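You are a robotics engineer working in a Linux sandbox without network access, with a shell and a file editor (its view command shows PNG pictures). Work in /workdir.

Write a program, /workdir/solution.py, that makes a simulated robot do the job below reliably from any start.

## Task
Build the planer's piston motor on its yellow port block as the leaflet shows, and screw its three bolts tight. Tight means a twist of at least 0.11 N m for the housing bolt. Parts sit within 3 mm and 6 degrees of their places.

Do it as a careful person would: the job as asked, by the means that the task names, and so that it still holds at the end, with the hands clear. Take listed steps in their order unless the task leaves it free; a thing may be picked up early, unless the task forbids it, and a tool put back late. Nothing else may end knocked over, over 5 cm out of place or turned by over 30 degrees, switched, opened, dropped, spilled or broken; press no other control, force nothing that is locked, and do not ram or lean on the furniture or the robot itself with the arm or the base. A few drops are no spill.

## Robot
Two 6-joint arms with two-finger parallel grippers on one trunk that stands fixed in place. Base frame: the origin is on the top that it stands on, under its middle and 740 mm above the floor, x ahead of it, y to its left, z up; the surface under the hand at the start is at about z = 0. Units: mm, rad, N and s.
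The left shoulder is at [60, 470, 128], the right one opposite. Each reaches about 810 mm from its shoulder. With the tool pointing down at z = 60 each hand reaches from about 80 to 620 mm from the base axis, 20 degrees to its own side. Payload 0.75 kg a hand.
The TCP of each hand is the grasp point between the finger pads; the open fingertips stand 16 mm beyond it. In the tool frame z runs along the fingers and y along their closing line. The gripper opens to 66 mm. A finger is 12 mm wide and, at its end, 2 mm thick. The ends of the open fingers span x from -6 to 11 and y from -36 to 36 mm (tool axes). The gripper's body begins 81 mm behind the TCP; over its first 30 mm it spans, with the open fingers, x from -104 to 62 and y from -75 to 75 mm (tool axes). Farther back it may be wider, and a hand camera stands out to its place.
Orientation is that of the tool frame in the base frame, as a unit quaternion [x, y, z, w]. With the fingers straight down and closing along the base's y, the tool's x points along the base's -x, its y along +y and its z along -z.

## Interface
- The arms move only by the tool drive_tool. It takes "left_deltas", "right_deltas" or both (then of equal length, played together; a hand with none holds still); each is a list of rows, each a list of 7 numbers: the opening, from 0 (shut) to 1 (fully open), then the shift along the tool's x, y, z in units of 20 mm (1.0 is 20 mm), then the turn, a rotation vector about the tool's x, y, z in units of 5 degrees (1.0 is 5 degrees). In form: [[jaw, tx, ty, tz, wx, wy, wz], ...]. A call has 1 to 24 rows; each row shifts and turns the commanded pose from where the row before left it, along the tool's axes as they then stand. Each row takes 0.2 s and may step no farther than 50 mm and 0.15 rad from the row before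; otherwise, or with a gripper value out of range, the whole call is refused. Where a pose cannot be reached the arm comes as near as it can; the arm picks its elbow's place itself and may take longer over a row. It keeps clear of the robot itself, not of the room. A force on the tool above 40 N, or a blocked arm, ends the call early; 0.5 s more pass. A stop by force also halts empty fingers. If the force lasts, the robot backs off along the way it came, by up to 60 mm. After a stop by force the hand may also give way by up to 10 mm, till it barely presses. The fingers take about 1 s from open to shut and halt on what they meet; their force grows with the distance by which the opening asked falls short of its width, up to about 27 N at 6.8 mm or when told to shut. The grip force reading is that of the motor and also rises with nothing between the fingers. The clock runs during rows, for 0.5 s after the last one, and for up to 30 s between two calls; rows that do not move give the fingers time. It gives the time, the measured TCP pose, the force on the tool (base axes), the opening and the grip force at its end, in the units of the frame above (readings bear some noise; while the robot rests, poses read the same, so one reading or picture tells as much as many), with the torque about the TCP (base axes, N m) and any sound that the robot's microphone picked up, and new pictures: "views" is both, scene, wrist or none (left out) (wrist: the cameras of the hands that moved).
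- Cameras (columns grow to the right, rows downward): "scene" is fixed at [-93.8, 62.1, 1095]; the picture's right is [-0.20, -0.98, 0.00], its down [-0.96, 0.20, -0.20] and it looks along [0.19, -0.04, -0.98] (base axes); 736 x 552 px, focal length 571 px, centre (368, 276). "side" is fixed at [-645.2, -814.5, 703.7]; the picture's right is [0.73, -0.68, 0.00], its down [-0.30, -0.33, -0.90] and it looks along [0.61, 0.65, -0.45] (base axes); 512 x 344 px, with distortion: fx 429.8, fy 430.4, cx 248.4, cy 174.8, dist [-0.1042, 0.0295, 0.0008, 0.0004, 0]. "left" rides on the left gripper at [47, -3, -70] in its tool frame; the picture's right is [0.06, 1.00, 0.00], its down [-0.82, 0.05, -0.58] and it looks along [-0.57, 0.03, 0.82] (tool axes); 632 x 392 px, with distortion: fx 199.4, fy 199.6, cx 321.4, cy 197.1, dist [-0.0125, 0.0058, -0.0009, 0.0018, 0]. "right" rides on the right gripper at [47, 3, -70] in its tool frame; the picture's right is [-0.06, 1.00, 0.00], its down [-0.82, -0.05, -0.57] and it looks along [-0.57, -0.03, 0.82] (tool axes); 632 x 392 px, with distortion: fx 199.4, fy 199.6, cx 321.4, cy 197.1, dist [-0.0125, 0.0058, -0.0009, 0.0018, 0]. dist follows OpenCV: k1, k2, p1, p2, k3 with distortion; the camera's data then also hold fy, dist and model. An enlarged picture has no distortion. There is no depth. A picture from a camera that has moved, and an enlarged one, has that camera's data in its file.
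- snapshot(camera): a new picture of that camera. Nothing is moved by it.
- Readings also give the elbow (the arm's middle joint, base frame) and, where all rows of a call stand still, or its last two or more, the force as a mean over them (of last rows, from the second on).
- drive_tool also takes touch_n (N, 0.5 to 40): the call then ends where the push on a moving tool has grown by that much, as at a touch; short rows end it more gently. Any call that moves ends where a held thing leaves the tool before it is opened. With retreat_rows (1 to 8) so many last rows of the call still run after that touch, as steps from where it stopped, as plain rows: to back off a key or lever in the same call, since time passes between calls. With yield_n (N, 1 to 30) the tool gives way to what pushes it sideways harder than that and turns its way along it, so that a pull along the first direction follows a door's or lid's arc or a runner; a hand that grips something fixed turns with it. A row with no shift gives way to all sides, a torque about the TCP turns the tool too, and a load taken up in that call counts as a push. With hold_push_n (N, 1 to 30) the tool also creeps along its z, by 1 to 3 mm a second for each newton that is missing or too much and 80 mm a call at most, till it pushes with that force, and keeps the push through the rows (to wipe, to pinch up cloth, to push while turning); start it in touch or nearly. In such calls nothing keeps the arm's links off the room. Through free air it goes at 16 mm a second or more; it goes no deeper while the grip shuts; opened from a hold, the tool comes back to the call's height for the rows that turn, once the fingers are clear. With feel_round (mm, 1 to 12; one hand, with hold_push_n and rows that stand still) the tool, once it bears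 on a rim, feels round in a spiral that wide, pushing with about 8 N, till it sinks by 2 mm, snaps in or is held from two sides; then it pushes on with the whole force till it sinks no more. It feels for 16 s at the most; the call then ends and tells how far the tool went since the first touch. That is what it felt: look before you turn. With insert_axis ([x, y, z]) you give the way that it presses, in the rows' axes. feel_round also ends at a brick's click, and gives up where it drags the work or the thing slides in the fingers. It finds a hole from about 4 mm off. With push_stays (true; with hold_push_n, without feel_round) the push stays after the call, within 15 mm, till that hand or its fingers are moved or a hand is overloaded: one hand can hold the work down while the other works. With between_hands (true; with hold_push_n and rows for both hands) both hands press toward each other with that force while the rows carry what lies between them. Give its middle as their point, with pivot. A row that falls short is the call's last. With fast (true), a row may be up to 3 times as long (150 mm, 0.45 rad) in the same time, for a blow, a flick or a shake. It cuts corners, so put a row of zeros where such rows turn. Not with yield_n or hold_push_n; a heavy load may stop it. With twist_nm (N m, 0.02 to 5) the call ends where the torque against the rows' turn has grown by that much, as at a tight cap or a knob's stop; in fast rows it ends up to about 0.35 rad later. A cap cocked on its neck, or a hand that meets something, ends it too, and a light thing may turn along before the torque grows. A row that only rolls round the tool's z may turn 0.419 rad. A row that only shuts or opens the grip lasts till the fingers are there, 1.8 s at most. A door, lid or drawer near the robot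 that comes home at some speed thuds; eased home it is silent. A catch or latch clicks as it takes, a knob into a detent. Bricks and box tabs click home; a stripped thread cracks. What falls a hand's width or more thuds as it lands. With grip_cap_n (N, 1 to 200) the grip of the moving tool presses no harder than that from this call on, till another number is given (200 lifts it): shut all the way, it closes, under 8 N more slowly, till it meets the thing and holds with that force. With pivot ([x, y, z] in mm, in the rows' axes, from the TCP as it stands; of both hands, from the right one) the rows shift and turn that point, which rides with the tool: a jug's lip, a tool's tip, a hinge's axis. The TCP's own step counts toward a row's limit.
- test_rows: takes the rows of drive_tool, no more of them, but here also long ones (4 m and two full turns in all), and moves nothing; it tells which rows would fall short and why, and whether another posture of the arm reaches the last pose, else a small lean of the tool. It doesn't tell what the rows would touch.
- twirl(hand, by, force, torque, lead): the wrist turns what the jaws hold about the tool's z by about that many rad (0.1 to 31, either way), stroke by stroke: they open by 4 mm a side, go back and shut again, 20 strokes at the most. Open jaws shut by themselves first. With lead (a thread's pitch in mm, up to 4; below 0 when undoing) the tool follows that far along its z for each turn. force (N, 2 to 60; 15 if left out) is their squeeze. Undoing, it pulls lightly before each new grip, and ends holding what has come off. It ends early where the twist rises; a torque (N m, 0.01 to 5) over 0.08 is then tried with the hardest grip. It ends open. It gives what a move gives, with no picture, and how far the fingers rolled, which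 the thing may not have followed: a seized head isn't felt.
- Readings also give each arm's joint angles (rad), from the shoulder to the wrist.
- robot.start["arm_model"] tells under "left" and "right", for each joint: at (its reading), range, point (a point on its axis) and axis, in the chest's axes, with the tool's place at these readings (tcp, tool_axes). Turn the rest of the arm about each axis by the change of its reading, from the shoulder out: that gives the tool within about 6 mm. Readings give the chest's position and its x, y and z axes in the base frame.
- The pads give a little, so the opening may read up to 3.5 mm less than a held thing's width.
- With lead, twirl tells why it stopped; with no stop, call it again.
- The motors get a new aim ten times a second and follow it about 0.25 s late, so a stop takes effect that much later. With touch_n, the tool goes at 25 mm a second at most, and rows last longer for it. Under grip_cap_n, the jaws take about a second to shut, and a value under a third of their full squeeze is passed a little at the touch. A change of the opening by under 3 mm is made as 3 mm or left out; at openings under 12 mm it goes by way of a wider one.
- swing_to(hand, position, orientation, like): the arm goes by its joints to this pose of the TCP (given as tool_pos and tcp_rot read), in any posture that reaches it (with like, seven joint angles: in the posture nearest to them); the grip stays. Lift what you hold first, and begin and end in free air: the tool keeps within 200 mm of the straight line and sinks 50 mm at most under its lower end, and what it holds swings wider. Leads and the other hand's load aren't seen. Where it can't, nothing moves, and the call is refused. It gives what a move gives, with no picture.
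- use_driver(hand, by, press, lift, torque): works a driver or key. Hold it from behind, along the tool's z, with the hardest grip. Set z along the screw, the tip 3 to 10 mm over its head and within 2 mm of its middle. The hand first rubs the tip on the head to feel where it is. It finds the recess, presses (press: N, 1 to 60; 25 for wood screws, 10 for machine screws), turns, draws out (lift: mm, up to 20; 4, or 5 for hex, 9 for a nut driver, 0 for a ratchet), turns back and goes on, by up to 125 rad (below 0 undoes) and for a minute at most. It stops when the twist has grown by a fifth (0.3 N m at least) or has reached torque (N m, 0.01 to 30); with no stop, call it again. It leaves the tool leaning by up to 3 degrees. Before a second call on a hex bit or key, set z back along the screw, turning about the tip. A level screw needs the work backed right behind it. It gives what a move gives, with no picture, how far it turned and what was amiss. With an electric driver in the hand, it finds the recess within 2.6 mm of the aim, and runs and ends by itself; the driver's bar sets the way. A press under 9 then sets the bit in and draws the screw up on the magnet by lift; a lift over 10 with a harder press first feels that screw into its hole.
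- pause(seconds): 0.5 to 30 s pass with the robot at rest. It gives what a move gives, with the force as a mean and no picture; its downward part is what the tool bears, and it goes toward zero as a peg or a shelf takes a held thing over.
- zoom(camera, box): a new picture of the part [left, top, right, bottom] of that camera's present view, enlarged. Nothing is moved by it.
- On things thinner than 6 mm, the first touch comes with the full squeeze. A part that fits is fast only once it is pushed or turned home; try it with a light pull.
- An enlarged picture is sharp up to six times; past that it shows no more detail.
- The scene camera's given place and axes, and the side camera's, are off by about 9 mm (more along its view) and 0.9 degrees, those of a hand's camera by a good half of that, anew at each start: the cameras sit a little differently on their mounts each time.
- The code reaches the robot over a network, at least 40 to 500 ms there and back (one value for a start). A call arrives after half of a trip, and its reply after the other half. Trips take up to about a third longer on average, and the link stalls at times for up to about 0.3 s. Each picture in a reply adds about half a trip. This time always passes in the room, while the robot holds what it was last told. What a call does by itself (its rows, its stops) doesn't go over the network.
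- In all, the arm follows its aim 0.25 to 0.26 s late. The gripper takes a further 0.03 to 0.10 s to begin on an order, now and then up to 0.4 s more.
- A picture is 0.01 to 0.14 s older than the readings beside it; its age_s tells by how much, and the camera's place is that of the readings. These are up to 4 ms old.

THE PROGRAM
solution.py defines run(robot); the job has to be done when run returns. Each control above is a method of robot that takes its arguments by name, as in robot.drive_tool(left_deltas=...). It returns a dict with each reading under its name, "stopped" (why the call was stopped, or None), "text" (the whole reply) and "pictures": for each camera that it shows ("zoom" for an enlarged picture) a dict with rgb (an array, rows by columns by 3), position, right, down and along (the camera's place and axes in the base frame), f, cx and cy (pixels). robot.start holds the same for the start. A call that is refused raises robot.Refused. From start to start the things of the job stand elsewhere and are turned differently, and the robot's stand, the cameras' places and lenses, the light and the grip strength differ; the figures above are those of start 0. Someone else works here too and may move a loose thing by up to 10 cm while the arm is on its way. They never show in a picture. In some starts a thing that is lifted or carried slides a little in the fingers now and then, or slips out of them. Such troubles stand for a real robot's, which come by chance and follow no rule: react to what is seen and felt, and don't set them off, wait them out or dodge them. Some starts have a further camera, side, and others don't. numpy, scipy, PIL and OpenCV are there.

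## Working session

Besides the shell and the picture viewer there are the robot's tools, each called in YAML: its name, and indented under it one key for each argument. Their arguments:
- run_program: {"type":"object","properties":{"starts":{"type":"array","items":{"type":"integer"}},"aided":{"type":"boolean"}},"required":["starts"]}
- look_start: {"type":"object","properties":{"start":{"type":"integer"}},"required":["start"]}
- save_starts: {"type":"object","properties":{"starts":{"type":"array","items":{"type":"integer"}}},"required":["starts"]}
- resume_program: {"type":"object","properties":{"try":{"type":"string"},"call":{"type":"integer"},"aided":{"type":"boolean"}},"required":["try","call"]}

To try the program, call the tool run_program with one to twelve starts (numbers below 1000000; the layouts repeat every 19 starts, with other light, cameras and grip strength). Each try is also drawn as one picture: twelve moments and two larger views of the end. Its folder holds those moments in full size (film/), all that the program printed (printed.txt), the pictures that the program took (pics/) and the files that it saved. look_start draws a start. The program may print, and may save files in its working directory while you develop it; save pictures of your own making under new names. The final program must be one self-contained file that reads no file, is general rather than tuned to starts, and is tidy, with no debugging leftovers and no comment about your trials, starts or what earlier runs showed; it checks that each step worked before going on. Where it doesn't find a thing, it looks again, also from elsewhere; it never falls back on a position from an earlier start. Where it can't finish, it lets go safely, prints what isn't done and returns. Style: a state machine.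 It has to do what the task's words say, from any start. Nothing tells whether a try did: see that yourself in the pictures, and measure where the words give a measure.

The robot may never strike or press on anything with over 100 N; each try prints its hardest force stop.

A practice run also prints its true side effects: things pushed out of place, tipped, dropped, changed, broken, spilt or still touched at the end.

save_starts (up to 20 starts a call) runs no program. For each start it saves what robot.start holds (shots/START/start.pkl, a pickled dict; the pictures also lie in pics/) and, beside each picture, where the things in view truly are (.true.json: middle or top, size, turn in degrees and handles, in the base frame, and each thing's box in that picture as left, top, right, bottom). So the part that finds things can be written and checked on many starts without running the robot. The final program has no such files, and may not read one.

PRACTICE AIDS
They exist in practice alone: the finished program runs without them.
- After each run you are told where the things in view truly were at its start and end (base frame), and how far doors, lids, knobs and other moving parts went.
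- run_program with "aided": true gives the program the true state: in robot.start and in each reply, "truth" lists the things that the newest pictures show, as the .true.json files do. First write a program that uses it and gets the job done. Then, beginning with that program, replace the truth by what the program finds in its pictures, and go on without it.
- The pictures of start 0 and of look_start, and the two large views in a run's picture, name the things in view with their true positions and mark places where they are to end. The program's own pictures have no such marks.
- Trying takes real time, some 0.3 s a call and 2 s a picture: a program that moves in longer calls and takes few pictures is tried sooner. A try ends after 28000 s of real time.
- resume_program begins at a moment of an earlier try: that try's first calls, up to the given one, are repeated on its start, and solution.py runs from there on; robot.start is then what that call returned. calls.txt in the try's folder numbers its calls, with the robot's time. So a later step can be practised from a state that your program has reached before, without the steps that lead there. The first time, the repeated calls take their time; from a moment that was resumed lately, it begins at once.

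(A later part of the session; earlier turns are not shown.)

```bash
cd /workdir && ls && wc -l src/* && cat build.sh && cat src/00_head.py src/10_shapes.py src/15_parts.py
```

```text
__pycache__
build.sh
dev
pics
runs
shots
solution.py
src
start0
  100 src/00_head.py
  133 src/10_shapes.py
   57 src/15_parts.py
  194 src/20_vision.py
   33 src/25_fingers.py
   90 src/30_estimate.py
  239 src/40_arm.py
  137 src/50_sight.py
  144 src/60_hands.py
  126 src/70_fitting.py
  220 src/80_job.py
 1473 total
#!/bin/bash
# usage: build.sh final | build.sh [experiment.py ...]
cd /workdir
if [ "$1" = final ]; then cat src/*.py > solution.py; else cat src/*.py dev/harness.py "$@" > solution.py; fi
python3 -m py_compile solution.py && wc -l solution.py
"""Builds the piston motor on its port block and tightens the three housing bolts.

Every part is found and followed by fitting a model of its edges to the pictures. The hands are
steered joint by joint, with the joints' friction allowed for, until the held part is seen to stand
over its place. Units: mm, rad and N; poses are 4 x 4 matrices.
"""
import cv2
import numpy as np
from scipy.spatial.transform import Rotation

DEG = np.pi / 180
UP = np.array([0.0, 0.0, 1.0])
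DOWN = np.diag([-1.0, 1.0, -1.0])
OPENING = 66.0
TIP = 18.15


class Trouble(Exception):
    """A step did not go as it should."""


# ---------------------------------------------------------------------------------------- poses

def pose(position=(0, 0, 0), rotation=None):
    T = np.eye(4)
    T[:3, 3] = position
    if rotation is not None:
        T[:3, :3] = rotation
    return T


def rot(vector):
    return cv2.Rodrigues(np.asarray(vector, float))[0]


def rotvec(R):
    return Rotation.from_matrix(R).as_rotvec()


def upright(x=0.0, y=0.0, z=0.0, yaw=0.0):
    return pose((x, y, z), rot(UP * yaw))


def pointing_down(point, heading):
    """A tool pose with the fingers straight down and the camera facing along `heading`."""
    return pose(point, rot(UP * heading) @ DOWN)


def raised(T, height):
    return pose(UP * height) @ T


def inv(T):
    return pose(-T[:3, :3].T @ T[:3, 3], T[:3, :3].T)


def apply(T, points):
    return np.asarray(points, float) @ T[:3, :3].T + T[:3, 3]


def moved(T, twist):
    """T shifted by twist[:3] and turned about its own origin by twist[3:], both in outer axes."""
    return pose(T[:3, 3] + twist[:3], rot(twist[3:]) @ T[:3, :3])


def twist_between(A, B):
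    """The twist that takes pose A to pose B."""
    return np.r_[B[:3, 3] - A[:3, 3], rotvec(B[:3, :3] @ A[:3, :3].T)]


def spread(T, sigmas):
    """The covariance, in outer axes, of a twist with these spreads along and about T's own axes."""
    axes = np.kron(np.eye(2), T[:3, :3])
    return axes @ np.diag(np.square(sigmas)) @ axes.T


def carried(lever):
    """The matrix that refers a twist to a point `lever` away from its origin."""
    matrix = np.eye(6)
    matrix[:3, 3:] = np.cross(np.eye(3), lever).T
    return matrix


def yaw_of(T):
    return np.arctan2(T[1, 0] - T[0, 1], T[0, 0] + T[1, 1])


def tilt_of(T):
    return np.arccos(np.clip(T[2, 2], -1, 1))


def wrap(angle, period=2 * np.pi):
    return (angle + period / 2) % period - period / 2


def ring(radius, count, phase=0.0):
    angles = phase + 2 * np.pi * np.arange(count) / count
    return np.c_[radius * np.cos(angles), radius * np.sin(angles)]


# --------------------------------------------------------------------------------------- shapes

def outline(discs, grow, spacing=1.0):
    """Evenly spaced points and outward normals on the convex hull of discs (x, y, radius)."""
    normals = ring(1.0, 720, 0.001)
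    owner = np.argmax(normals @ discs[:, :2].T + discs[:, 2], axis=1)
    rim = discs[owner, :2] + normals * (discs[owner, 2:] + grow)
    rim, normals = np.r_[rim, rim[:1]], np.r_[normals, normals[:1]]
    along = np.r_[0, np.cumsum(np.linalg.norm(np.diff(rim, axis=0), axis=1))]
    count = max(12, int(along[-1] / spacing))
    stations = (np.arange(count) + 0.5) * along[-1] / count
    both = np.array([np.interp(stations, along, column) for column in np.c_[rim, normals].T]).T
    return both[:, :2], both[:, 2:]


def radii_between(profile, z0, z1):
    """The radii of a profile [(radius, z), ...] at the two ends of a slab, or None outside it."""
    for (ra, za), (rb, zb) in zip(profile, profile[1:]):
        if za <= z0 and z1 <= zb and zb > za:
            return [ra + (rb - ra) * (z - za) / (zb - za) for z in (z0, z1)]
    return None


class Solid:
    """An upright solid with round holes.

    Its cross-section is the convex hull of `discs`, grown by the radius that `profile` gives for
    each height. `holes` is a list of (centres, profile). Profiles run from the bottom up; a third
    entry False in a profile's point marks an edge that is too faint to be looked for.
    """

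    def __init__(self, profile, holes=(), discs=((0, 0, 0),), spacing=1.0):
        self.discs = np.array(discs, float)
        self.profile = [point[:2] for point in profile]
        self.rims = [(self.discs, point[0], point[1], 1) for point in profile if point[2:] != (False,)]
        bores = []
        for centres, bore in holes:
            centres = np.array(centres, float).reshape(-1, 2)
            bores.append((centres, [point[:2] for point in bore]))
            self.rims += [(np.array([[x, y, 0]]), point[0], point[1], -1)
                          for point in bore if point[2:] != (False,) for x, y in centres]
        self.spacing, self.top = spacing, self.profile[-1][1]
        self.faces = ring(1.0, 48)
        self.support = (self.faces @ self.discs[:, :2].T + self.discs[:, 2]).max(axis=1)
        levels = sorted({z for _, z in self.profile} | {z for _, bore in bores for _, z in bore})
        self.slabs = []
        for z0, z1 in zip(levels, levels[1:]):
            outer = radii_between(self.profile, z0, z1)
            inner = [(centres, radii_between(bore, z0, z1)) for centres, bore in bores]
            if outer is not None:
                self.slabs.append((z0, z1, outer, [hole for hole in inner if hole[1] is not None]))

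    def edges(self):
        """Points on the solid's rims, with the rims' directions there."""
        points, tangents = [np.zeros((0, 3))], [np.zeros((0, 3))]
        for discs, grow, z, _ in self.rims:
            rim, normals = outline(discs, grow, self.spacing)
            points.append(np.c_[rim, np.full(len(rim), z)])
            tangents.append(np.c_[-normals[:, 1], normals[:, 0], np.zeros(len(rim))])
        return np.vstack(points), np.vstack(tangents)

    def limbs(self, eye):
        """Points on the lines where a round solid's sides turn away from the eye."""
        points, tangents = [np.zeros((0, 3))], [np.zeros((0, 3))]
        centre = self.discs[0, :2]
        offset = eye[:2] - centre
        reach, bearing = np.hypot(*offset), np.arctan2(offset[1], offset[0])
        for (ra, za), (rb, zb) in zip(self.profile, self.profile[1:]):
            if len(self.discs) == 1 and ra == rb and zb - za > 2.5 and reach > 1.2 * ra:
                heights = np.arange(za + 0.5, zb - 0.4, self.spacing)
                for angle in bearing + np.arccos(ra / reach) * np.array([-1, 1]):
                    points.append(np.c_[np.tile(centre + ring(ra, 1, angle)[0], (len(heights), 1)), heights])
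                    tangents.append(np.tile(UP, (len(heights), 1)))
        return np.vstack(points), np.vstack(tangents)

    def gaps(self, points):
        """How far points lie outside the solid's widest outline."""
        return (points[:, :2] @ self.faces.T - self.support).max(axis=1) - max(radius for radius, _ in self.profile)

    def hides(self, points, eye, slack):
        """Which points the solid hides from the eye; it counts as thinner all round by `slack`."""
        hidden = np.zeros(len(points), bool)
        rays = eye - points
        rise = np.where(np.abs(rays[:, 2]) < 1e-6, 1e-6, rays[:, 2])
        for z0, z1, outer, holes in self.slabs:
            t = np.clip((np.array([[z0 + 0.02], [z1 - 0.02]]) - points[:, 2]) / rise, 0, 1)
            index = np.flatnonzero((t[0] != t[1]) & ~hidden)
            ends = points[index] + t[:, index, None] * rays[index]
            share = (ends[..., 2] - z0) / (z1 - z0)
            crossed = self._crosses(ends[..., :2], outer[0] + (outer[1] - outer[0]) * share - slack)
            for centres, (ra, rb) in holes:
                gaps = np.linalg.norm(ends[:, :, None, :2] - centres, axis=3)
                crossed &= ~(gaps < (ra + (rb - ra) * share + slack)[..., None]).all(axis=0).any(axis=1)
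            hidden[index[crossed]] = True
        return hidden

    def _crosses(self, ends, radii):
        if len(self.discs) == 1:
            a, step = ends[0] - self.discs[0, :2], ends[1] - ends[0]
            s = np.clip(-(a * step).sum(axis=1) / ((step ** 2).sum(axis=1) + 1e-9), 0, 1)
            return np.any([np.linalg.norm(a + u[:, None] * step, axis=1) < radii[0] + u * (radii[1] - radii[0])
                           for u in (s, 0 * s, 0 * s + 1)], axis=0)
        a, b = ends @ self.faces.T - self.support - radii[..., None]
        s = a / np.where(a == b, 1e-9, a - b)
        enter = np.where(a > 0, np.where(b > 0, 2, s), 0).max(axis=1)
        leave = np.where((b > 0) & (a <= 0), s, 1).min(axis=1)
        return enter < leave


class Shape:
    """A rigid thing made of solids. It looks the same after a turn by `period` about its z.

    `lines` lists further edges, each as a row of points.
    """

    def __init__(self, name, solids, period=0.0, lines=()):
        self.name, self.solids, self.period = name, solids, period
        edges = [solid.edges() for solid in solids]
        for line in lines:
            steps = np.gradient(line, axis=0)
            edges.append((line, steps / np.linalg.norm(steps, axis=1, keepdims=True)))
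        self.points, self.tangents = map(np.vstack, zip(*edges))
        self.height = max(solid.top for solid in solids)
        self.radius = np.hypot(*self.points[:, :2].T).max()

    def contours(self, eye):
        parts = [(self.points, self.tangents)] + [solid.limbs(eye) for solid in self.solids]
        return map(np.vstack, zip(*parts))

    def hides(self, points, eye, slack):
        return np.any([solid.hides(points, eye, slack) for solid in self.solids], axis=0)


AXIS = (0, 0)
LUGS = ring(47, 3)
BORES = ring(21.5, 9)
FLANGE = [(x, y, 10) for x, y in LUGS] + [(0, 0, 40)]
WASHERS = [(x, y) for x in (-63, 63) for y in (-73, 73)]
PINS = [(-24, 0), (24, 0)]
BLOCK = Shape("port block", [
    Solid([(0, 0), (0, 10)], discs=[(x, y, 8) for x in (-67, 67) for y in (-77, 77)], spacing=2),
    *[Solid([(6.85, 10, False), (6.85, 11.3)], discs=[(x, y, 0)]) for x, y in WASHERS],
    Solid([(0, 10), (0, 44)], [(LUGS, [(4.1, 20, False), (4.1, 41.8), (6.4, 44)])], FLANGE),
    Solid([(32, 44), (32, 46.8), (30.8, 48)]),
    Solid([(10, 48), (10, 57.5), (8.5, 59)], [(AXIS, [(5.4, 48, False), (5.4, 57.5), (6.85, 59)])]),
    *[Solid([(2, 48), (2, 51, False), (0.5, 53, False)], discs=[(x, y, 0)], spacing=0.7) for x, y in PINS],
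], 2 * np.pi)
VALVE = Shape("valve plate", [Solid([(29.5, 0), (29.5, 4.65, False), (29.15, 5)], [
    (AXIS, [(10.35, 0), (10.35, 3.8), (11.55, 5)]), (PINS, [(2.65, 0), (2.65, 3.8), (3.85, 5)])])], np.pi,
    [np.c_[ring(radius, 136, phase)[:35], np.full(35, 5)] for radius in (19, 23.9) for phase in (45 * DEG, 225 * DEG)])
BARREL = Shape("cylinder barrel", [
    Solid([(30, 0), (30, 39.8, False), (29.8, 40)], [(BORES, [(6.2, 5, False), (6.2, 39.2), (7, 40)])]),
    Solid([(10, 40), (10, 47.1), (9.1, 48)], [(AXIS, [(7.3, 40, False), (7.3, 47), (8.3, 48)])])], 40 * DEG)
GUIDE = Shape("ball guide", [Solid([(14.5, 0), (14.5, 7.6), (14.1, 8), (12.55, 8), (12.3, 11, False), (11.2, 14)],
                                   [(AXIS, [(11.3, 0, False), (10.35, 1), (10.35, 14)])], spacing=0.6)])
RETAINER = Shape("piston retainer", [Solid([(30, 0), (30, 3.65, False), (29.65, 4)], [
    (AXIS, [(13, 0), (13, 4)]), (BORES, [(6.57, 0), (6.57, 4)])])], 40 * DEG)
PISTON = Shape("piston", [Solid([(6, 0), (6, 34.6), (5.2, 35.4), (5.2, 36.3, False), (5.9, 39, False),
                                 (5.9, 45, False), (7, 45), (7, 49)], spacing=0.5)])
SHAFT = Shape("drive shaft", [Solid([(5, 0), (5, 15, False), (5.8, 15, False), (5.8, 22, False), (7.2, 24, False),
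                                     (7.2, 46.5, False), (9.5, 46.5), (9.5, 60), (8, 61.5), (8, 105.5), (6.5, 107)],
                                    spacing=0.6)], 40 * DEG)
THRUST = Shape("thrust plate", [Solid([(29.5, 0), (29.5, 4.65, False), (29.15, 5)],
                                      [(AXIS, [(9.95, 0), (9.95, 3.8), (11.15, 5)])])])
HOUSING = Shape("motor housing", [
    Solid([(36.4, 0), (36.4, 72, False)]),
    *[Solid([(10, 0), (10, 72, False)], discs=[(x, y, 0)]) for x, y in LUGS],
    Solid([(0, 72), (0, 79.8, False), (-0.2, 80)], [(LUGS, [(4.5, 72, False), (4.5, 78.8), (5.8, 80)])], FLANGE),
    Solid([(15.1, 80), (15.1, 98)], [(AXIS, [(8.8, 80, False), (8.8, 98)])])], 120 * DEG)
HEXAGON = np.c_[ring(1, 6, 30 * DEG), np.zeros(6)]
BOLT = Shape("housing bolt", [
    Solid([(2.8, 0, False), (3.9, 2.7), (3.9, 88.5, False), (8.5, 88.5), (8.5, 90.5)], spacing=0.6),
    Solid([(0, 90.5), (0, 98.7)], discs=7.5 * HEXAGON, spacing=0.5),
    Solid([(0, 98.7, False), (0, 100)], discs=6.55 * HEXAGON, spacing=0.5),
], 60 * DEG, [np.linspace(corner + 91 * UP, corner + 98.3 * UP, 14) for corner in 7.5 * HEXAGON])

TRAY_HOLES = [(x, y) for x in (-46, 0, 46) for y in (-46, 0, 46)]
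TRAY = Shape("piston tray", [
    Solid([(0, 0, False), (0, 4)], discs=[(x, y, 5) for x in (-58, 58) for y in (-78, 78)], spacing=2),
    Solid([(0, 4, False), (0, 18.3)], [(TRAY_HOLES, [(7.4, 4, False), (7.4, 18.3)])],
          [(x, y, 4) for x in (-59, 59) for y in (-59, 59)], spacing=1.5)], np.pi)
SHAFT_HOLE = (0, 69)
BOLT_HOLES = [(0, 23), (0, -23), (0, -69)]
STAND = Shape("bolt stand", [
    Solid([(0, 0, False), (0, 4)], discs=[(x, y, 5) for x in (-13, 13) for y in (-100, 100)], spacing=1.5),
    Solid([(0, 4, False), (0, 34)], [(SHAFT_HOLE, [(8.2, 4, False), (8.2, 34)]), (BOLT_HOLES, [(5.1, 4, False), (5.1, 34)])],
          [(x, y, 4) for x in (-14, 14) for y in (-81, 81)], spacing=1.5)], 2 * np.pi)
RAIL_TOP = 13.0
DISCS = {BARREL: 40, RETAINER: 4, VALVE: 5, THRUST: 5}
WEIGHTS = {BARREL: 3.5, HOUSING: 3.0, SHAFT: 1.3, VALVE: 0.9, THRUST: 0.9}
```

```bash
cd /workdir && cat src/20_vision.py src/25_fingers.py src/30_estimate.py
```

```text
# --------------------------------------------------------------------------------------- vision

class View:
    """A picture without distortion. `mask` marks the pixels that the fingers cover."""

    def __init__(self, picture):
        self.rgb = picture["rgb"]
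        self.f = picture["f"]
        self.centre = np.array([picture["cx"], picture["cy"]]) - 0.5
        axes = np.array([picture["right"], picture["down"], picture["along"]], float).T
        self.given = pose(picture["position"], Rotation.from_matrix(axes).as_matrix())
        self.image = cv2.GaussianBlur(32 * np.sqrt(self.rgb.astype(np.float32) + 16), (0, 0), 0.8)
        self.mask = np.zeros(self.rgb.shape[:2], np.uint8)

    def project(self, points):
        """Pixels of points given in the camera's frame."""
        return self.f * points[..., :2] / np.maximum(points[..., 2:], 1.0) + self.centre

    def shows(self, pixels, border=3):
        height, width = self.mask.shape
        u, v = np.round(pixels).astype(int).T
        inside = (u >= border) & (u < width - border) & (v >= border) & (v < height - border)
        inside[inside] = self.mask[v[inside], u[inside]] == 0
        return inside

    def sample(self, image, pixels):
        u, v = (np.ascontiguousarray(pixels[..., i], np.float32) for i in (0, 1))
        return cv2.remap(image, u, v, cv2.INTER_LINEAR, borderMode=cv2.BORDER_REPLICATE)

    def normals(self, points, tangents):
        """Pixels of edge points, and the edges' normals in the picture."""
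        pixels = self.project(points)
        step = self.project(points + 0.01 * tangents) - pixels
        step /= np.linalg.norm(step, axis=1, keepdims=True) + 1e-12
        return pixels, np.c_[step[:, 1], -step[:, 0]]

    def crossings(self, pixels, normals, reach):
        """Offsets and strengths (0 to 1) of the picture's edges that cross the given normals."""
        offsets = np.arange(-reach - 2, reach + 3, dtype=float)
        along = np.c_[-normals[:, 1], normals[:, 0]]
        line = pixels[:, None] + offsets[:, None] * normals[:, None]
        left, middle, right = (self.sample(self.image, line + k * along[:, None]) for k in (-1.2, 0, 1.2))
        smooth = (left + middle + right) / 3
        slope = np.linalg.norm(smooth[:, 2:] - smooth[:, :-2], axis=2) / 2
        askew = np.linalg.norm(right - left, axis=2)[:, 2:-2] / 2.4
        before, here, after = slope[:, :-2], slope[:, 1:-1], slope[:, 2:]
        peak = (here > before) & (here >= after)
        shift = np.where(peak, 0.5 * (before - after) / np.minimum(before - 2 * here + after, -1e-6), 0)
        clear = np.maximum(here - 1.5 * askew, 0)
        return offsets[2:-2] + shift, np.where(peak, clear ** 2 / (clear ** 2 + 12.0 ** 2), 0)


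def visible_edges(view, shape, T, others=()):
    """The shape's edge points that the view shows, with their directions, in the camera's frame.

    T is its pose in that frame, and `others` lists the (shape, pose) of what may hide it.
    """
    points, tangents = shape.contours(inv(T)[:3, 3])
    points, tangents = apply(T, points), tangents @ T[:3, :3].T
    keep = np.flatnonzero((points[:, 2] > 10) & view.shows(view.project(points)))
    for (screen, place), slack in [(other, -1.0) for other in others] + [((shape, T), 0.12)]:
        back = inv(place)
        keep = keep[~screen.hides(apply(back, points[keep]), back[:3, 3], slack)]
    return points[keep], tangents[keep]


class Fit:
    """A pose in the camera's frame, how well the picture bears it out, and what it tells of it."""

    def __init__(self, T, support=0.0, count=0, information=np.zeros((6, 6))):
        self.T, self.support, self.count, self.information = T, support, count, information


def pixel_jacobian(view, points, normals, origin):
    """How edge points move along their normals under a twist about `origin`."""
    scale = view.f / points[:, 2:]
    pull = scale * np.c_[normals, -(normals * points[:, :2]).sum(axis=1) / points[:, 2]]
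    return np.c_[pull, np.cross(points - origin, pull)]


def fit_edges(view, shape, T, prior, doubt, others, blur):
    """Refines a pose T whose edges may be off by `blur` pixels. `doubt` is the prior's covariance."""
    stiffness = np.linalg.inv(doubt)
    for stage, sigma in enumerate([s for s in (8, 5, 3, 2, 1.4) if s <= blur] + [1.0, 0.8]):
        if stage % 2 == 0:
            points, tangents = visible_edges(view, shape, T, others)
            if len(points) < 12:
                return Fit(prior)
            local, local_tangents = apply(inv(T), points), tangents @ T[:3, :3]
        anchors, normals = view.normals(apply(T, local), local_tangents @ T[:3, :3].T)
        offsets, strengths = view.crossings(anchors, normals, int(2.5 * sigma + 2))
        for _ in range(6):
            points = apply(T, local)
            gaps = offsets - ((view.project(points) - anchors) * normals).sum(axis=1)[:, None]
            votes = strengths * np.exp(-0.5 * (gaps / sigma) ** 2)
            total = votes.sum(axis=1)
            pulls = (votes * gaps).sum(axis=1) / (total + 1e-9)
            weights = total / (total + 0.25) / (6 * sigma ** 2)
            J = pixel_jacobian(view, points, normals, T[:3, 3])
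            information = J.T @ (J * weights[:, None])
            T = moved(T, np.linalg.solve(information + stiffness,
                                         J.T @ (weights * pulls) + stiffness @ twist_between(T, prior)))
    return Fit(T, votes.max(axis=1).mean(), len(points), information)


def shift_search(view, points, tangents, reach):
    """The turn about the camera, by up to `reach` pixels, that lays edge points best on the picture's edges."""
    pixels, normals = view.normals(points, tangents)
    scale = min(1.0, 24 / reach)
    reach = int(np.ceil(reach * scale))
    field = edge_field(cv2.resize(view.image, None, fx=scale, fy=scale, interpolation=cv2.INTER_AREA))
    field = cv2.copyMakeBorder(field, *[reach + 1] * 4, cv2.BORDER_CONSTANT, value=0)
    u, v = np.round((pixels + 0.5) * scale - 0.5).astype(int).T + 1
    template = np.zeros((np.ptp(v) + 1, np.ptp(u) + 1, 2), np.float32)
    np.add.at(template, (v - v.min(), u - u.min()), doubled(normals))
    window = field[v.min():v.max() + 2 * reach + 1, u.min():u.max() + 2 * reach + 1]
    shift = (np.array(cv2.minMaxLoc(cv2.matchTemplate(window, template, cv2.TM_CCORR))[3]) - reach) / scale
    middle = pixels.mean(axis=0) - view.centre
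    a, b = (np.r_[p, view.f] / np.linalg.norm(np.r_[p, view.f]) for p in (middle, middle + shift))
    return rot(np.cross(a, b))


def locate(view, shape, prior, doubt, others=()):
    """Fits a shape that is expected at `prior`, searching as widely as the covariance `doubt` asks."""
    points, tangents = visible_edges(view, shape, prior, others)
    if len(points) < 12:
        return Fit(prior)
    J = pixel_jacobian(view, points, view.normals(points, tangents)[1], prior[:3, 3])
    blur = np.sqrt(((J @ doubt) * J).sum(axis=1).max())
    axis = prior[:3, 2]
    swing = min(2 * np.sqrt(axis @ doubt[3:, 3:] @ axis), shape.period / 2)
    count = int(swing * shape.radius / 3 + 0.5)
    fits = []
    for yaw in np.arange(-count, count + 1) * swing / (count + 0.5):
        T = prior @ upright(yaw=yaw)
        fits.append(fit_edges(view, shape, T, prior, doubt, others, min(blur + 1, 3)))
        if blur > 3 and fits[-1].count:
            turn = shift_search(view, *visible_edges(view, shape, T, others), 2.5 * blur)
            T = pose(turn @ T[:3, 3], (turn if blur > 25 else np.eye(3)) @ T[:3, :3])
            fits.append(fit_edges(view, shape, T, prior, doubt, others, 2 + blur / 4))

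    def merit(fit):
        twist = twist_between(prior, fit.T)
        return fit.support - 0.004 * twist @ np.linalg.solve(doubt, twist)
    return max(fits, key=merit)


def doubled(directions):
    """Directions as vectors at twice their angle, so that opposite ones are alike."""
    x, y = directions[..., 0], directions[..., 1]
    return np.stack([x * x - y * y, 2 * x * y], axis=-1)


def edge_field(image, soften=1.0):
    """Each pixel's edge direction as a doubled vector, of length near 1 on a clear edge."""
    slopes = np.stack([cv2.Sobel(image, cv2.CV_32F, 1, 0), cv2.Sobel(image, cv2.CV_32F, 0, 1)], axis=-1) / 8
    field = doubled(slopes).sum(axis=2) / ((slopes ** 2).sum(axis=(2, 3)) + 14.0 ** 2)[..., None]
    return cv2.GaussianBlur(field.astype(np.float32), (0, 0), soften)


def plan_search(view, camera, shape, floor, area, count):
    """The `count` places where an upright shape standing at height `floor` matches the picture best.

    `area` is (x0, y0, x1, y1). Gives (score, pose) pairs, best first.
    """
    cell = np.clip(shape.radius / 28, 1.0, 2.5)
    sight = camera[:3, 3] - np.array([area[0] + area[2], area[1] + area[3], 2 * floor]) / 2
    margin = int(shape.radius / cell) + 2
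    xs, ys = (area[i] + cell * np.arange(-margin, int((area[i + 2] - area[i]) / cell) + margin + 1) for i in (0, 1))
    grid = np.stack(np.meshgrid(xs, ys), axis=-1)
    heights, shown = shape.points[:, 2], ~shape.hides(shape.points, sight, 0.12)
    levels = [z for z in np.unique(heights) if shown[heights == z].mean() > 0.6]
    image = cv2.GaussianBlur(view.image, (0, 0), max(0.3, 0.4 * cell * view.f / np.linalg.norm(sight)))
    fields = {}
    for z in levels:
        pixels = view.project(apply(inv(camera), np.dstack([grid, np.full(grid.shape[:2], floor + z)])))
        seen = view.shows(pixels.reshape(-1, 2)).reshape(grid.shape[:2])
        fields[z] = edge_field(view.sample(image, pixels)) * seen[..., None]
    best, best_yaw = np.full((len(ys) - 2 * margin, len(xs) - 2 * margin), -1.0), 0.0
    for yaw in np.arange(0, shape.period + 1e-6, 2 * cell / shape.radius):
        R, score = rot(UP * yaw), 0
        for z in levels:
            template = np.zeros((2 * margin + 1, 2 * margin + 1, 2), np.float32)
            u, v = np.round(shape.points[heights == z] @ R[:2].T / cell).astype(int).T + margin
            np.add.at(template, (v, u), -doubled(shape.tangents[heights == z] @ R.T))
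            score = score + cv2.matchTemplate(fields[z], template, cv2.TM_CCORR) / np.isin(heights, levels).sum()
        best_yaw = np.where(score > best, yaw, best_yaw)
        best = np.maximum(best, score)
    places = []
    for _ in range(count):
        v, u = np.unravel_index(best.argmax(), best.shape)
        places.append((best[v, u], upright(xs[u + margin], ys[v + margin], floor, best_yaw[v, u])))
        cv2.circle(best, (int(u), int(v)), int(20 / cell), -1.0, -1)
    return places


class Fingers:
    """The edges of a gripper's two fingers at one opening, in the tool frame."""

    period, radius = 0.0, 40.0
    NEAR, FAR, OUTER = np.array([[0.194, 0.105, -1], [-0.353, 0.098, -1], [0.198, 0.453, -1]])

    def __init__(self, width):
        near, far = np.array([7.8, width / 2 - 0.05, TIP]), np.array([-2.25, width / 2 - 0.05, TIP])
        outer = near + [0, 1.55, 0]
        lines = [(near, far, 24), (near, outer, 3), (near, near + 45 * self.NEAR, 30),
                 (far, far + 45 * self.FAR, 45), (outer, outer + 45 * self.OUTER, 45)]
        points = np.vstack([np.linspace(a, b, 2 * count + 1)[1::2] for a, b, count in lines])
        tangents = np.vstack([np.tile((b - a) / np.linalg.norm(b - a), (count, 1)) for a, b, count in lines])
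        knuckle, root = outer + 58 * self.OUTER, far + 78 * self.FAR
        cover = np.array([far, near, outer, knuckle, knuckle + [0, 90, 0], root + [0, 90, 0], root])
        mirror = np.array([1, -1, 1])
        self.points, self.tangents = np.r_[points, points * mirror], np.r_[tangents, tangents * mirror]
        self.covers = [cover, cover * mirror]

    def contours(self, eye):
        return self.points, self.tangents

    def hides(self, points, eye, slack):
        return np.zeros(len(points), bool)

    def mask(self, view, mount):
        """Marks the fingers in a view from the camera at `mount`."""
        for cover in self.covers:
            corners = np.round(view.project(apply(inv(mount), cover))).astype(np.int32)
            cv2.fillPoly(view.mask, [corners], 1)
            cv2.polylines(view.mask, [corners], True, 1, int(3 + view.f / 60))


# ------------------------------------------------------------------------------------- estimate

class Thing:
    """A part or a fixture. It rests at `place`, maybe in a `rack`, or is carried by the arm `holder`."""

    def __init__(self, shape, rack=None):
        self.shape, self.rack, self.place, self.holder = shape, rack, None, None

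    @property
    def pose(self):
        return self.holder.tool() @ self.holder.grip if self.holder else self.place

    def nudge(self, twist):
        self.place = moved(self.place, twist)

    def source(self):
        """The member whose unknowns set the thing's pose, and how the pose changes with them."""
        if self.holder:
            return self.holder, self.holder.riding(self.holder.grip)[1]
        return self, np.eye(6)

    def corners(self, margin=0.0):
        """Points that enclose the thing."""
        rim = ring(self.shape.radius + margin, 12)
        return apply(self.pose, [(x, y, z) for x, y in rim for z in (0, self.shape.height)])


class SceneCamera:
    name = "scene"

    def __init__(self, robot, estimate):
        self.lens = View(robot.start["pictures"]["scene"])
        self.pose = self.lens.given
        estimate.reset(self, spread(self.pose, [7, 7, 14, 0.012, 0.012, 0.012]))

    def nudge(self, twist):
        self.pose = moved(self.pose, twist)

    def as_camera(self):
        """The camera's pose, and how that changes with its six unknowns."""
        return self.pose, np.eye(6)


class Estimate:
    """A Kalman filter over six unknowns of each member: a pose, or an arm's joint offsets."""

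    def __init__(self):
        self.members, self.P = [], np.zeros((0, 0))

    def span(self, member):
        if member not in self.members:
            self.members.append(member)
            self.P = np.pad(self.P, (0, 6))
        first = 6 * self.members.index(member)
        return slice(first, first + 6)

    def loosen(self, member, covariance):
        span = self.span(member)
        self.P[span, span] += covariance

    def reset(self, member, covariance):
        span = self.span(member)
        self.P[span], self.P[:, span] = 0, 0
        self.P[span, span] = covariance

    def sighting(self, eye, thing):
        """The pose in which a camera should see a thing, its covariance and its derivative."""
        camera, camera_jacobian = eye.as_camera()
        axes = np.kron(np.eye(2), camera[:3, :3].T)
        H = np.zeros((6, len(self.P)))
        member, jacobian = thing.source()
        H[:, self.span(member)] = axes @ jacobian
        H[:, self.span(eye)] = -axes @ carried(thing.pose[:3, 3] - camera[:3, 3]) @ camera_jacobian
        T = inv(camera) @ thing.pose
        distance = np.linalg.norm(T[:3, 3])
        noise = np.diag(np.r_[[0.0007 * distance] * 3, [0.15 / thing.shape.radius] * 3] ** 2)
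        noise[:3, :3] += 0.003 ** 2 * np.outer(T[:3, 3], T[:3, 3])
        return T, H @ self.P @ H.T + noise, H

    def update(self, eye, thing, fit):
        T, doubt, H = self.sighting(eye, thing)
        stiffness = np.linalg.inv(doubt)
        gain = self.P @ H.T @ stiffness
        self.P = self.P - gain @ (doubt - np.linalg.inv(stiffness + fit.information)) @ gain.T
        self.P = (self.P + self.P.T) / 2
        for member, step in zip(self.members, (gain @ twist_between(T, fit.T)).reshape(-1, 6)):
            member.nudge(step)
            self.loosen(member, np.diag((0.03 * step) ** 2))
```

```bash
cd /workdir && cat src/40_arm.py src/50_sight.py
```

```text
# ------------------------------------------------------------------------------------------ arms

JOINTS = [0, 1, 3, 4, 5, 6]
STIFFNESS = np.array([100, 240, 220, 30, 40, 10]) * 1000.0


class Chain:
    """The kinematics of an arm's six joints in the base frame."""

    def __init__(self, start, side):
        model = start["arm_model"][side]
        chest = pose(start["chest position"], np.array(start["chest axes"]).T)
        axes = np.array(model["axis"])[JOINTS] @ chest[:3, :3].T
        self.axes = axes / np.linalg.norm(axes, axis=1, keepdims=True)
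        self.points = apply(chest, np.array(model["point"])[JOINTS])
        self.zero = np.array(model["at"])[JOINTS]
        self.tool = chest @ pose(model["tcp"], Rotation.from_matrix(np.array(model["tool_axes"]).T).as_matrix())

    def forward(self, joints):
        """The tool's pose and its twist for a unit turn of each joint."""
        T, axes, points = np.eye(4), [], []
        for axis, point, angle in zip(self.axes, self.points, joints - self.zero):
            axes.append(T[:3, :3] @ axis)
            points.append(apply(T, point))
            R = rot(axis * angle)
            T = T @ pose(point - R @ point, R)
        T = T @ self.tool
        return T, np.c_[np.cross(axes, T[:3, 3] - points), axes].T

    def inverse(self, target, joints):
        for _ in range(60):
            T, J = self.forward(joints)
            step = np.linalg.solve(J, twist_between(T, target))
            if np.abs(step).max() < 1e-6 and joints[2] > 0.15:
                return np.r_[joints[:5], wrap(joints[5])]
            joints = joints + step * min(1.0, 0.2 / np.abs(step).max())
        raise Trouble("a pose is out of reach")


class Friction:
    """A joint rests anywhere within `play` of its aim plus `sag`. Both grow with the arm's reach.

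    Each joint has four terms: sag, play and their growth. They are learnt while the arm moves.
    """

    TERMS = np.array([[0, 20, 5, 0, 1, 0], [2.5, 17.5, 7.5, 2.5, 3, 3], [0, 5.5, 0, 0, 0, 0], [0, 3.1, 0, 0, 0, 0]]).T / 1000
    SPREADS = np.array([[2, 7, 4, 2, 3, 2], [1, 4, 2, 1, 1, 1], [0.5, 2, 1, 0.5, 0.5, 0.5], [0, 1, 0.5, 0, 0, 0]]).T / 1000
    DRIFT = np.array([0.4, 1, 0.8, 0.5, 0.7, 0.4]) / 1000
    NOISE = np.array([1.5, 3, 4, 2.5, 3.5, 2.5]) / 1000

    def __init__(self):
        self.terms, self.P = self.TERMS.copy(), np.array([np.diag(row ** 2) for row in self.SPREADS])

    def band(self, reach):
        """The joints' sag and play."""
        sag, play = (self.terms[:, :2] + self.terms[:, 2:] * (reach - 400) / 100).T
        return sag, np.maximum(play, 0.001)

    def learn(self, reach, heading, miss):
        for joint in np.flatnonzero(heading):
            self.P[joint, 0, 0] += self.DRIFT[joint] ** 2
            slope = np.kron([1, (reach - 400) / 100], [1, -heading[joint]])
            shared = self.P[joint] @ slope
            gain = shared / (slope @ shared + self.NOISE[joint] ** 2)
            self.terms[joint] += gain * np.clip(miss[joint], -4 * self.NOISE[joint], 4 * self.NOISE[joint])
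            self.P[joint] -= np.outer(gain, shared)


class Arm:
    """An arm with its gripper and camera.

    `joints` are the joint readings, `offsets` what the true angles differ from them, and `aim`
    what the motors were last told.
    """

    def __init__(self, robot, side, estimate):
        self.robot, self.name, self.estimate = robot, side, estimate
        self.chain = Chain(robot.start, side)
        self.offsets = np.zeros(6)
        self.friction = Friction()
        self.joints = self.aim = np.array(robot.start[side + "_joint angles"])[JOINTS]
        self.jaw, self.load, self.grip = 1.0, None, None
        self.lens = View(robot.start["pictures"][side])
        self.mount = inv(self.chain.tool) @ self.lens.given
        estimate.reset(self, np.eye(6) * 0.035 ** 2)
        self.take_reading(robot.start)

    def nudge(self, step):
        self.offsets = self.offsets + step

    def tool(self, joints=None):
        """Where the tool truly is, at the present readings or at the given ones."""
        return self.chain.forward((self.joints if joints is None else joints) + self.offsets)[0]

    def riding(self, T):
        """The pose of a frame that is fixed to the tool, and how it changes with the joints."""
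        tool, J = self.chain.forward(self.joints + self.offsets)
        return tool @ T, carried(tool[:3, :3] @ T[:3, 3]) @ J

    def as_camera(self):
        return self.riding(self.mount)

    def take_reading(self, reply):
        """Merges the coarse joint readings with the finer reading of the tool's position."""
        coarse = np.array(reply[self.name + "_joint angles"])[JOINTS]
        T, J = self.chain.forward(coarse)
        gap = reply[self.name + "_tool_pos"] - T[:3, 3]
        joints = coarse + J[:3].T @ np.linalg.solve(J[:3] @ J[:3].T + np.eye(3) * 120.0 ** 2, gap)
        self.estimate.loosen(self, np.eye(6) * (0.0003 ** 2 + 0.008 ** 2 * ((joints - self.joints) ** 2).sum()))
        self.joints, self.width = joints, reply[self.name + "_grip_width"]
        self.twist = reply[self.name + "_ft_torque"][2]

    def drive(self, aims):
        """Plays a list of joint aims. Raises Trouble where the robot stops the move."""
        rows, here = [], self.chain.forward(self.aim)[0]
        for aim in aims:
            there = self.chain.forward(aim)[0]
            twist = twist_between(here, there)
            count = int(max(np.linalg.norm(twist[:3]) / 48, np.linalg.norm(twist[3:]) / 0.14)) + 1
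            for _ in range(count):
                step = twist.reshape(2, 3) @ here[:3, :3] / count
                rows.append([self.jaw, *(step[0] / 20).tolist(), *(step[1] / (5 * DEG)).tolist()])
                here = moved(here, twist / count)
        stop = self.play(rows, aims[-1])
        if stop:
            raise Trouble(stop)

    def play(self, rows, aim, **options):
        """Sends rows that end at `aim`. Tells why the robot stopped them, if it did."""
        for first in range(0, len(rows), 24):
            reply = self.robot.drive_tool(**{self.name + "_deltas": rows[first:first + 24]}, **options)
            self.take_reading(reply)
            if reply["stopped"]:
                self.aim = self.joints
                return reply["stopped"]
        self.aim = aim
        return None

    def roll(self, angle, pace, **options):
        """Turns the last joint alone, `pace` rad a row. Tells why the robot stopped it, if it did."""
        count = int(abs(angle) / pace) + 1
        rows = [[self.jaw, 0, 0, 0, 0, 0, angle / count / (5 * DEG)]] * count
        return self.play(rows, self.aim + angle * np.eye(6)[5], **options)

    def reach(self, joints):
        return np.linalg.norm(self.chain.forward(joints)[0][:2, 3] - self.chain.points[0, :2])

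    def band(self, joints):
        """The joints' sag and play in a posture, with the load's weight."""
        sag, play = self.friction.band(self.reach(joints))
        give = -self.chain.forward(joints)[1][2] * (WEIGHTS.get(self.load.shape, 0) if self.load else 0) / STIFFNESS
        return sag + give, play + 0.3 * np.abs(give)

    def follow(self, path, free=True):
        """Leads the joints along a path of readings, then eases the aims so that nothing creeps on."""
        heading = np.sign(path[-1] - self.joints) * (np.abs(path[-1] - self.joints) > 2e-4)
        moving, aims, here = heading != 0, [], self.joints
        for joints in path:
            sag, play = self.band(joints)
            heading = np.where(moving & (np.abs(joints - here) > 2e-4), np.sign(joints - here), heading)
            if not aims:
                aims.append(np.where(moving, here - sag + 0.8 * heading * play, self.aim))
            aims.append(np.where(moving, joints - sag + heading * play, self.aim))
            here = joints
        self.drive(aims + [aims[-1]] * 2 + [aims[-1] - heading * play])
        if free:
            self.friction.learn(self.reach(here), heading, self.joints - here)

    def joints_for(self, target):
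        return self.chain.inverse(target, self.joints + self.offsets) - self.offsets

    def line(self, start, goal, pace):
        """A path of readings that takes the tool straight from `start` to `goal`, `pace` mm a row."""
        ends = [self.chain.forward(joints)[0][:3, 3] for joints in (start, goal)]
        count = int(max(np.linalg.norm(ends[1] - ends[0]) / pace, np.abs(goal - start).max() / 0.11)) + 1
        path = []
        for share in np.arange(1, count + 1) / count:
            joints = start + share * (goal - start)
            T = pose(ends[0] + share * (ends[1] - ends[0]), self.chain.forward(joints)[0][:3, :3])
            path.append(self.chain.inverse(T, joints))
        return path

    def move(self, *targets, pace=35.0, free=True):
        path = [self.joints]
        for target in targets:
            path += self.line(path[-1], self.chain.inverse(target, path[-1] + self.offsets) - self.offsets, pace)
        self.follow(path[1:], free)

    def trim(self, target, point, slack):
        """Takes out a small error with as few joints as will do, since the large ones stick most.

        `slack` is what may remain: the shifts of `point` (in the tool frame), then the tool's turns.
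        """
        tool, J = self.chain.forward(self.joints + self.offsets)
        scale = carried(tool[:3, :3] @ point) / np.array(slack)[:, None]
        error, J = scale @ twist_between(tool, target), scale @ J
        if np.abs(error).max() < 1:
            return True
        for joints in ([3, 4, 5], [0, 3, 4, 5], [2, 3, 4, 5], [1, 3, 4, 5], [0, 2, 3, 4, 5], list(range(6))):
            step = np.zeros(6)
            step[joints] = np.linalg.lstsq(J[:, joints], error, rcond=None)[0]
            if np.abs(error - J @ step).max() < 0.7:
                break
        self.follow([self.joints + step * (np.abs(J * step).max(axis=0) > 0.3)])
        return False

    def steer(self, target, point, slack):
        return any(self.trim(target, point, slack) for _ in range(7))

    def push(self, force):
        """Presses with a force (base axes) on what the tool touches."""
        J = self.chain.forward(self.joints + self.offsets)[1]
        give = J[:3].T @ force / STIFFNESS
        sag, play = self.band(self.joints)
        self.drive([self.joints - sag + give + np.clip(give / 0.004, -1, 1) * play] * 3)

    def relax(self):
        self.drive([self.joints - self.band(self.joints)[0]])

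    def settle(self, target):
        """Swings to a pose in free air, which leaves the robot's own aim known again."""
        joints = self.joints_for(target)
        aim = joints - self.band(joints)[0]
        T = self.chain.forward(aim)[0]
        self.take_reading(self.robot.swing_to(
            hand=self.name, position=T[:3, 3].tolist(), like=np.insert(aim, 2, 0).tolist(),
            orientation=Rotation.from_matrix(T[:3, :3]).as_quat().tolist()))
        self.aim = aim

    def set_jaw(self, width):
        self.jaw = float(np.clip(width / OPENING, 0, 1))
        self.drive([self.aim])

    def bearing(self, point):
        """The direction from the shoulder to a point: the heading at which the wrist is not rolled."""
        dx, dy = np.asarray(point)[:2] - self.chain.points[0, :2]
        return np.arctan2(dy, dx)


# ---------------------------------------------------------------------------------------- sight

SEEN = 0.25


class Sight:
    """Takes pictures and keeps the estimate of where the things and the hands are."""

    def __init__(self, robot):
        self.robot, self.estimate, self.things = robot, Estimate(), []
        self.scene = SceneCamera(robot, self.estimate)
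        self.arms = [Arm(robot, side, self.estimate) for side in ("left", "right")]

    def picture(self, eye, points=None, most=3.5):
        """A new view, enlarged as far as still shows all the points."""
        size = np.array(eye.lens.mask.shape[::-1], float)
        half, middle = size / 2, size / 2
        if points is not None:
            pixels = np.clip(eye.lens.project(apply(inv(eye.as_camera()[0]), points)), 0, size)
            half = half * max((np.ptp(pixels, axis=0) / size).max(), 1 / most)
            middle = np.clip((pixels.min(axis=0) + pixels.max(axis=0)) / 2, half, size - half)
        box = np.round(np.r_[middle - half, middle + half]).astype(int).tolist()
        view = View(self.robot.zoom(camera=eye.name, box=box)["pictures"]["zoom"])
        if eye is not self.scene:
            Fingers(eye.width).mask(view, eye.mount)
        return view

    def calibrate(self, arm):
        """Finds where the hand's camera sits, from the edges of the fingers. Tells whether it did."""
        view, fingers, nominal = self.picture(arm), Fingers(arm.width), inv(arm.mount)
        view.mask[:] = 0
        lever = carried(nominal[:3, 3])
        doubt = lever @ np.diag(np.square([4, 4, 5, 0.007, 0.007, 0.007])) @ lever.T
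        fits = []
        for depth in np.arange(-12, 13, 3):
            T = pose((0, 0, depth)) @ nominal
            T[:3, 3] = shift_search(view, *visible_edges(view, fingers, T), 30) @ T[:3, 3]
            fits.append(fit_edges(view, fingers, T, nominal, doubt, (), 3))
        fit = max(fits, key=lambda fit: fit.support)
        if fit.support > 0.55:
            arm.mount = inv(fit.T)
        return fit.support > 0.55

    def expect(self, thing, T, shift, rise=0.3, lean=0.002, turn=0.03):
        """Notes that a thing rests near T, within about so many mm and rad."""
        thing.place, thing.holder = T, None
        self.estimate.reset(thing, np.diag(np.square([shift, shift, rise, lean, lean, turn])))
        if thing not in self.things:
            self.things.append(thing)

    def forget(self, thing):
        if thing in self.things:
            self.things.remove(thing)

    def screens(self, eye, thing):
        """What may hide part of a thing from a camera, as (shape, pose in the camera's frame)."""
        back = inv(eye.as_camera()[0])

        def cone(thing):
            middle = apply(back @ thing.pose, UP * thing.shape.height / 2)
            distance = np.linalg.norm(middle)
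            return middle / distance, np.arcsin(min(1, np.hypot(thing.shape.radius, thing.shape.height / 2) / distance))
        axis, angle = cone(thing)
        return [(other.shape, back @ other.pose) for other in self.things
                if other is not thing and np.arccos(np.clip(cone(other)[0] @ axis, -1, 1)) < angle + cone(other)[1]]

    def match(self, eye, view, thing):
        T, doubt, _ = self.estimate.sighting(eye, thing)
        return locate(view, thing.shape, T, doubt, self.screens(eye, thing))

    def observe(self, eye, view, thing):
        """Fits a thing in a view and takes the fit into the estimate. Tells whether it was seen."""
        fit = self.match(eye, view, thing)
        if fit.support > SEEN:
            self.estimate.update(eye, thing, fit)
        return fit.support > SEEN

    def look(self, arm, *things, focus=None, margin=10.0):
        """One picture from a hand: checks its load and places the things. Tells whether the last was seen."""
        focus = list(things[-1:] if focus is None else focus) + ([arm.load] if arm.load else [])
        view = self.picture(arm, np.vstack([thing.corners(margin) for thing in focus]))
        if arm.load:
            self.check_grip(arm, view)
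        seen = [self.observe(arm, view, thing) for thing in things]
        return all(seen[-1:])

    def check_grip(self, arm, view):
        """Measures how the load sits in the fingers, where it may have slid."""
        T = inv(arm.mount) @ arm.grip
        axes = np.kron(np.eye(2), arm.mount[:3, :3].T) @ carried(arm.grip[:3, 3] - [0, 0, TIP - 4])
        fit, slid = (locate(view, arm.load.shape, T, axes @ np.diag(np.square(sigmas)) @ axes.T)
                     for sigmas in ([1, 0.5, 1.5, 0.008, 0.02, 0.03], [3, 0.5, 4, 0.008, 0.08, 0.06]))
        if slid.support > fit.support + 0.06:
            fit = slid
        if fit.support < 0.15:
            raise Trouble("the %s is not seen in the fingers" % arm.load.shape.name)
        arm.grip = arm.mount @ fit.T

    def tile(self, eye, area, margin):
        """A view of an area (x0, y0, x1, y1), together with that area."""
        x0, y0, x1, y1 = area
        corners = [(x, y, z) for x in (x0 - margin, x1 + margin) for y in (y0 - margin, y1 + margin) for z in (0, 50)]
        return self.picture(eye, corners, 6), area

    def search(self, eye, tiles, thing, floors):
        """Searches views, each in its own area, for a thing that stands upright on one of the floors."""
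        camera, shape = eye.as_camera()[0], thing.shape
        self.forget(thing)
        places = [(score, T, view) for view, area in tiles for floor in floors
                  for score, T in plan_search(view, camera, shape, floor, area, 4) if not self.occupied(T, shape)]
        fits = []
        for _, T, view in sorted(places, key=lambda place: -place[0])[:4]:
            seen = inv(camera) @ T
            fits.append((locate(view, shape, seen, spread(seen, [2, 2, 10, 0.015, 0.015, 0.03])), T, view))
        for fit, T, view in sorted(fits, key=lambda entry: -entry[0].support):
            if fit.support > (0.3 if shape.radius > 70 else 0.42) and self.is_kind(view, shape, fit.T):
                self.expect(thing, T, 40, 0.3 + np.ptp(floors), turn=0.1)
                self.estimate.update(eye, thing, fit)
                return True
        return False

    def occupied(self, T, shape):
        """Whether a known thing stands where this one would."""
        return any(solid.gaps(apply(inv(thing.pose), [T[:3, 3]]))[0] < 0.3 * min(shape.radius, 30)
                   for thing in self.things for solid in thing.shape.solids if solid.top > 3.5)

    def is_kind(self, view, shape, T):
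        """Whether the view shows that shape at T, and not another part with the same round outline."""
        if shape not in DISCS:
            return True
        supports = {}
        for rival, face in DISCS.items():
            place = T @ upright(z=DISCS[shape] - face)
            supports[rival] = locate(view, rival, place, spread(place, [0.7, 0.7, 3, 0.01, 0.01, 2])).support
        return shape is next(rival for rival in DISCS if supports[rival] > 0.85 * max(supports.values()))
```

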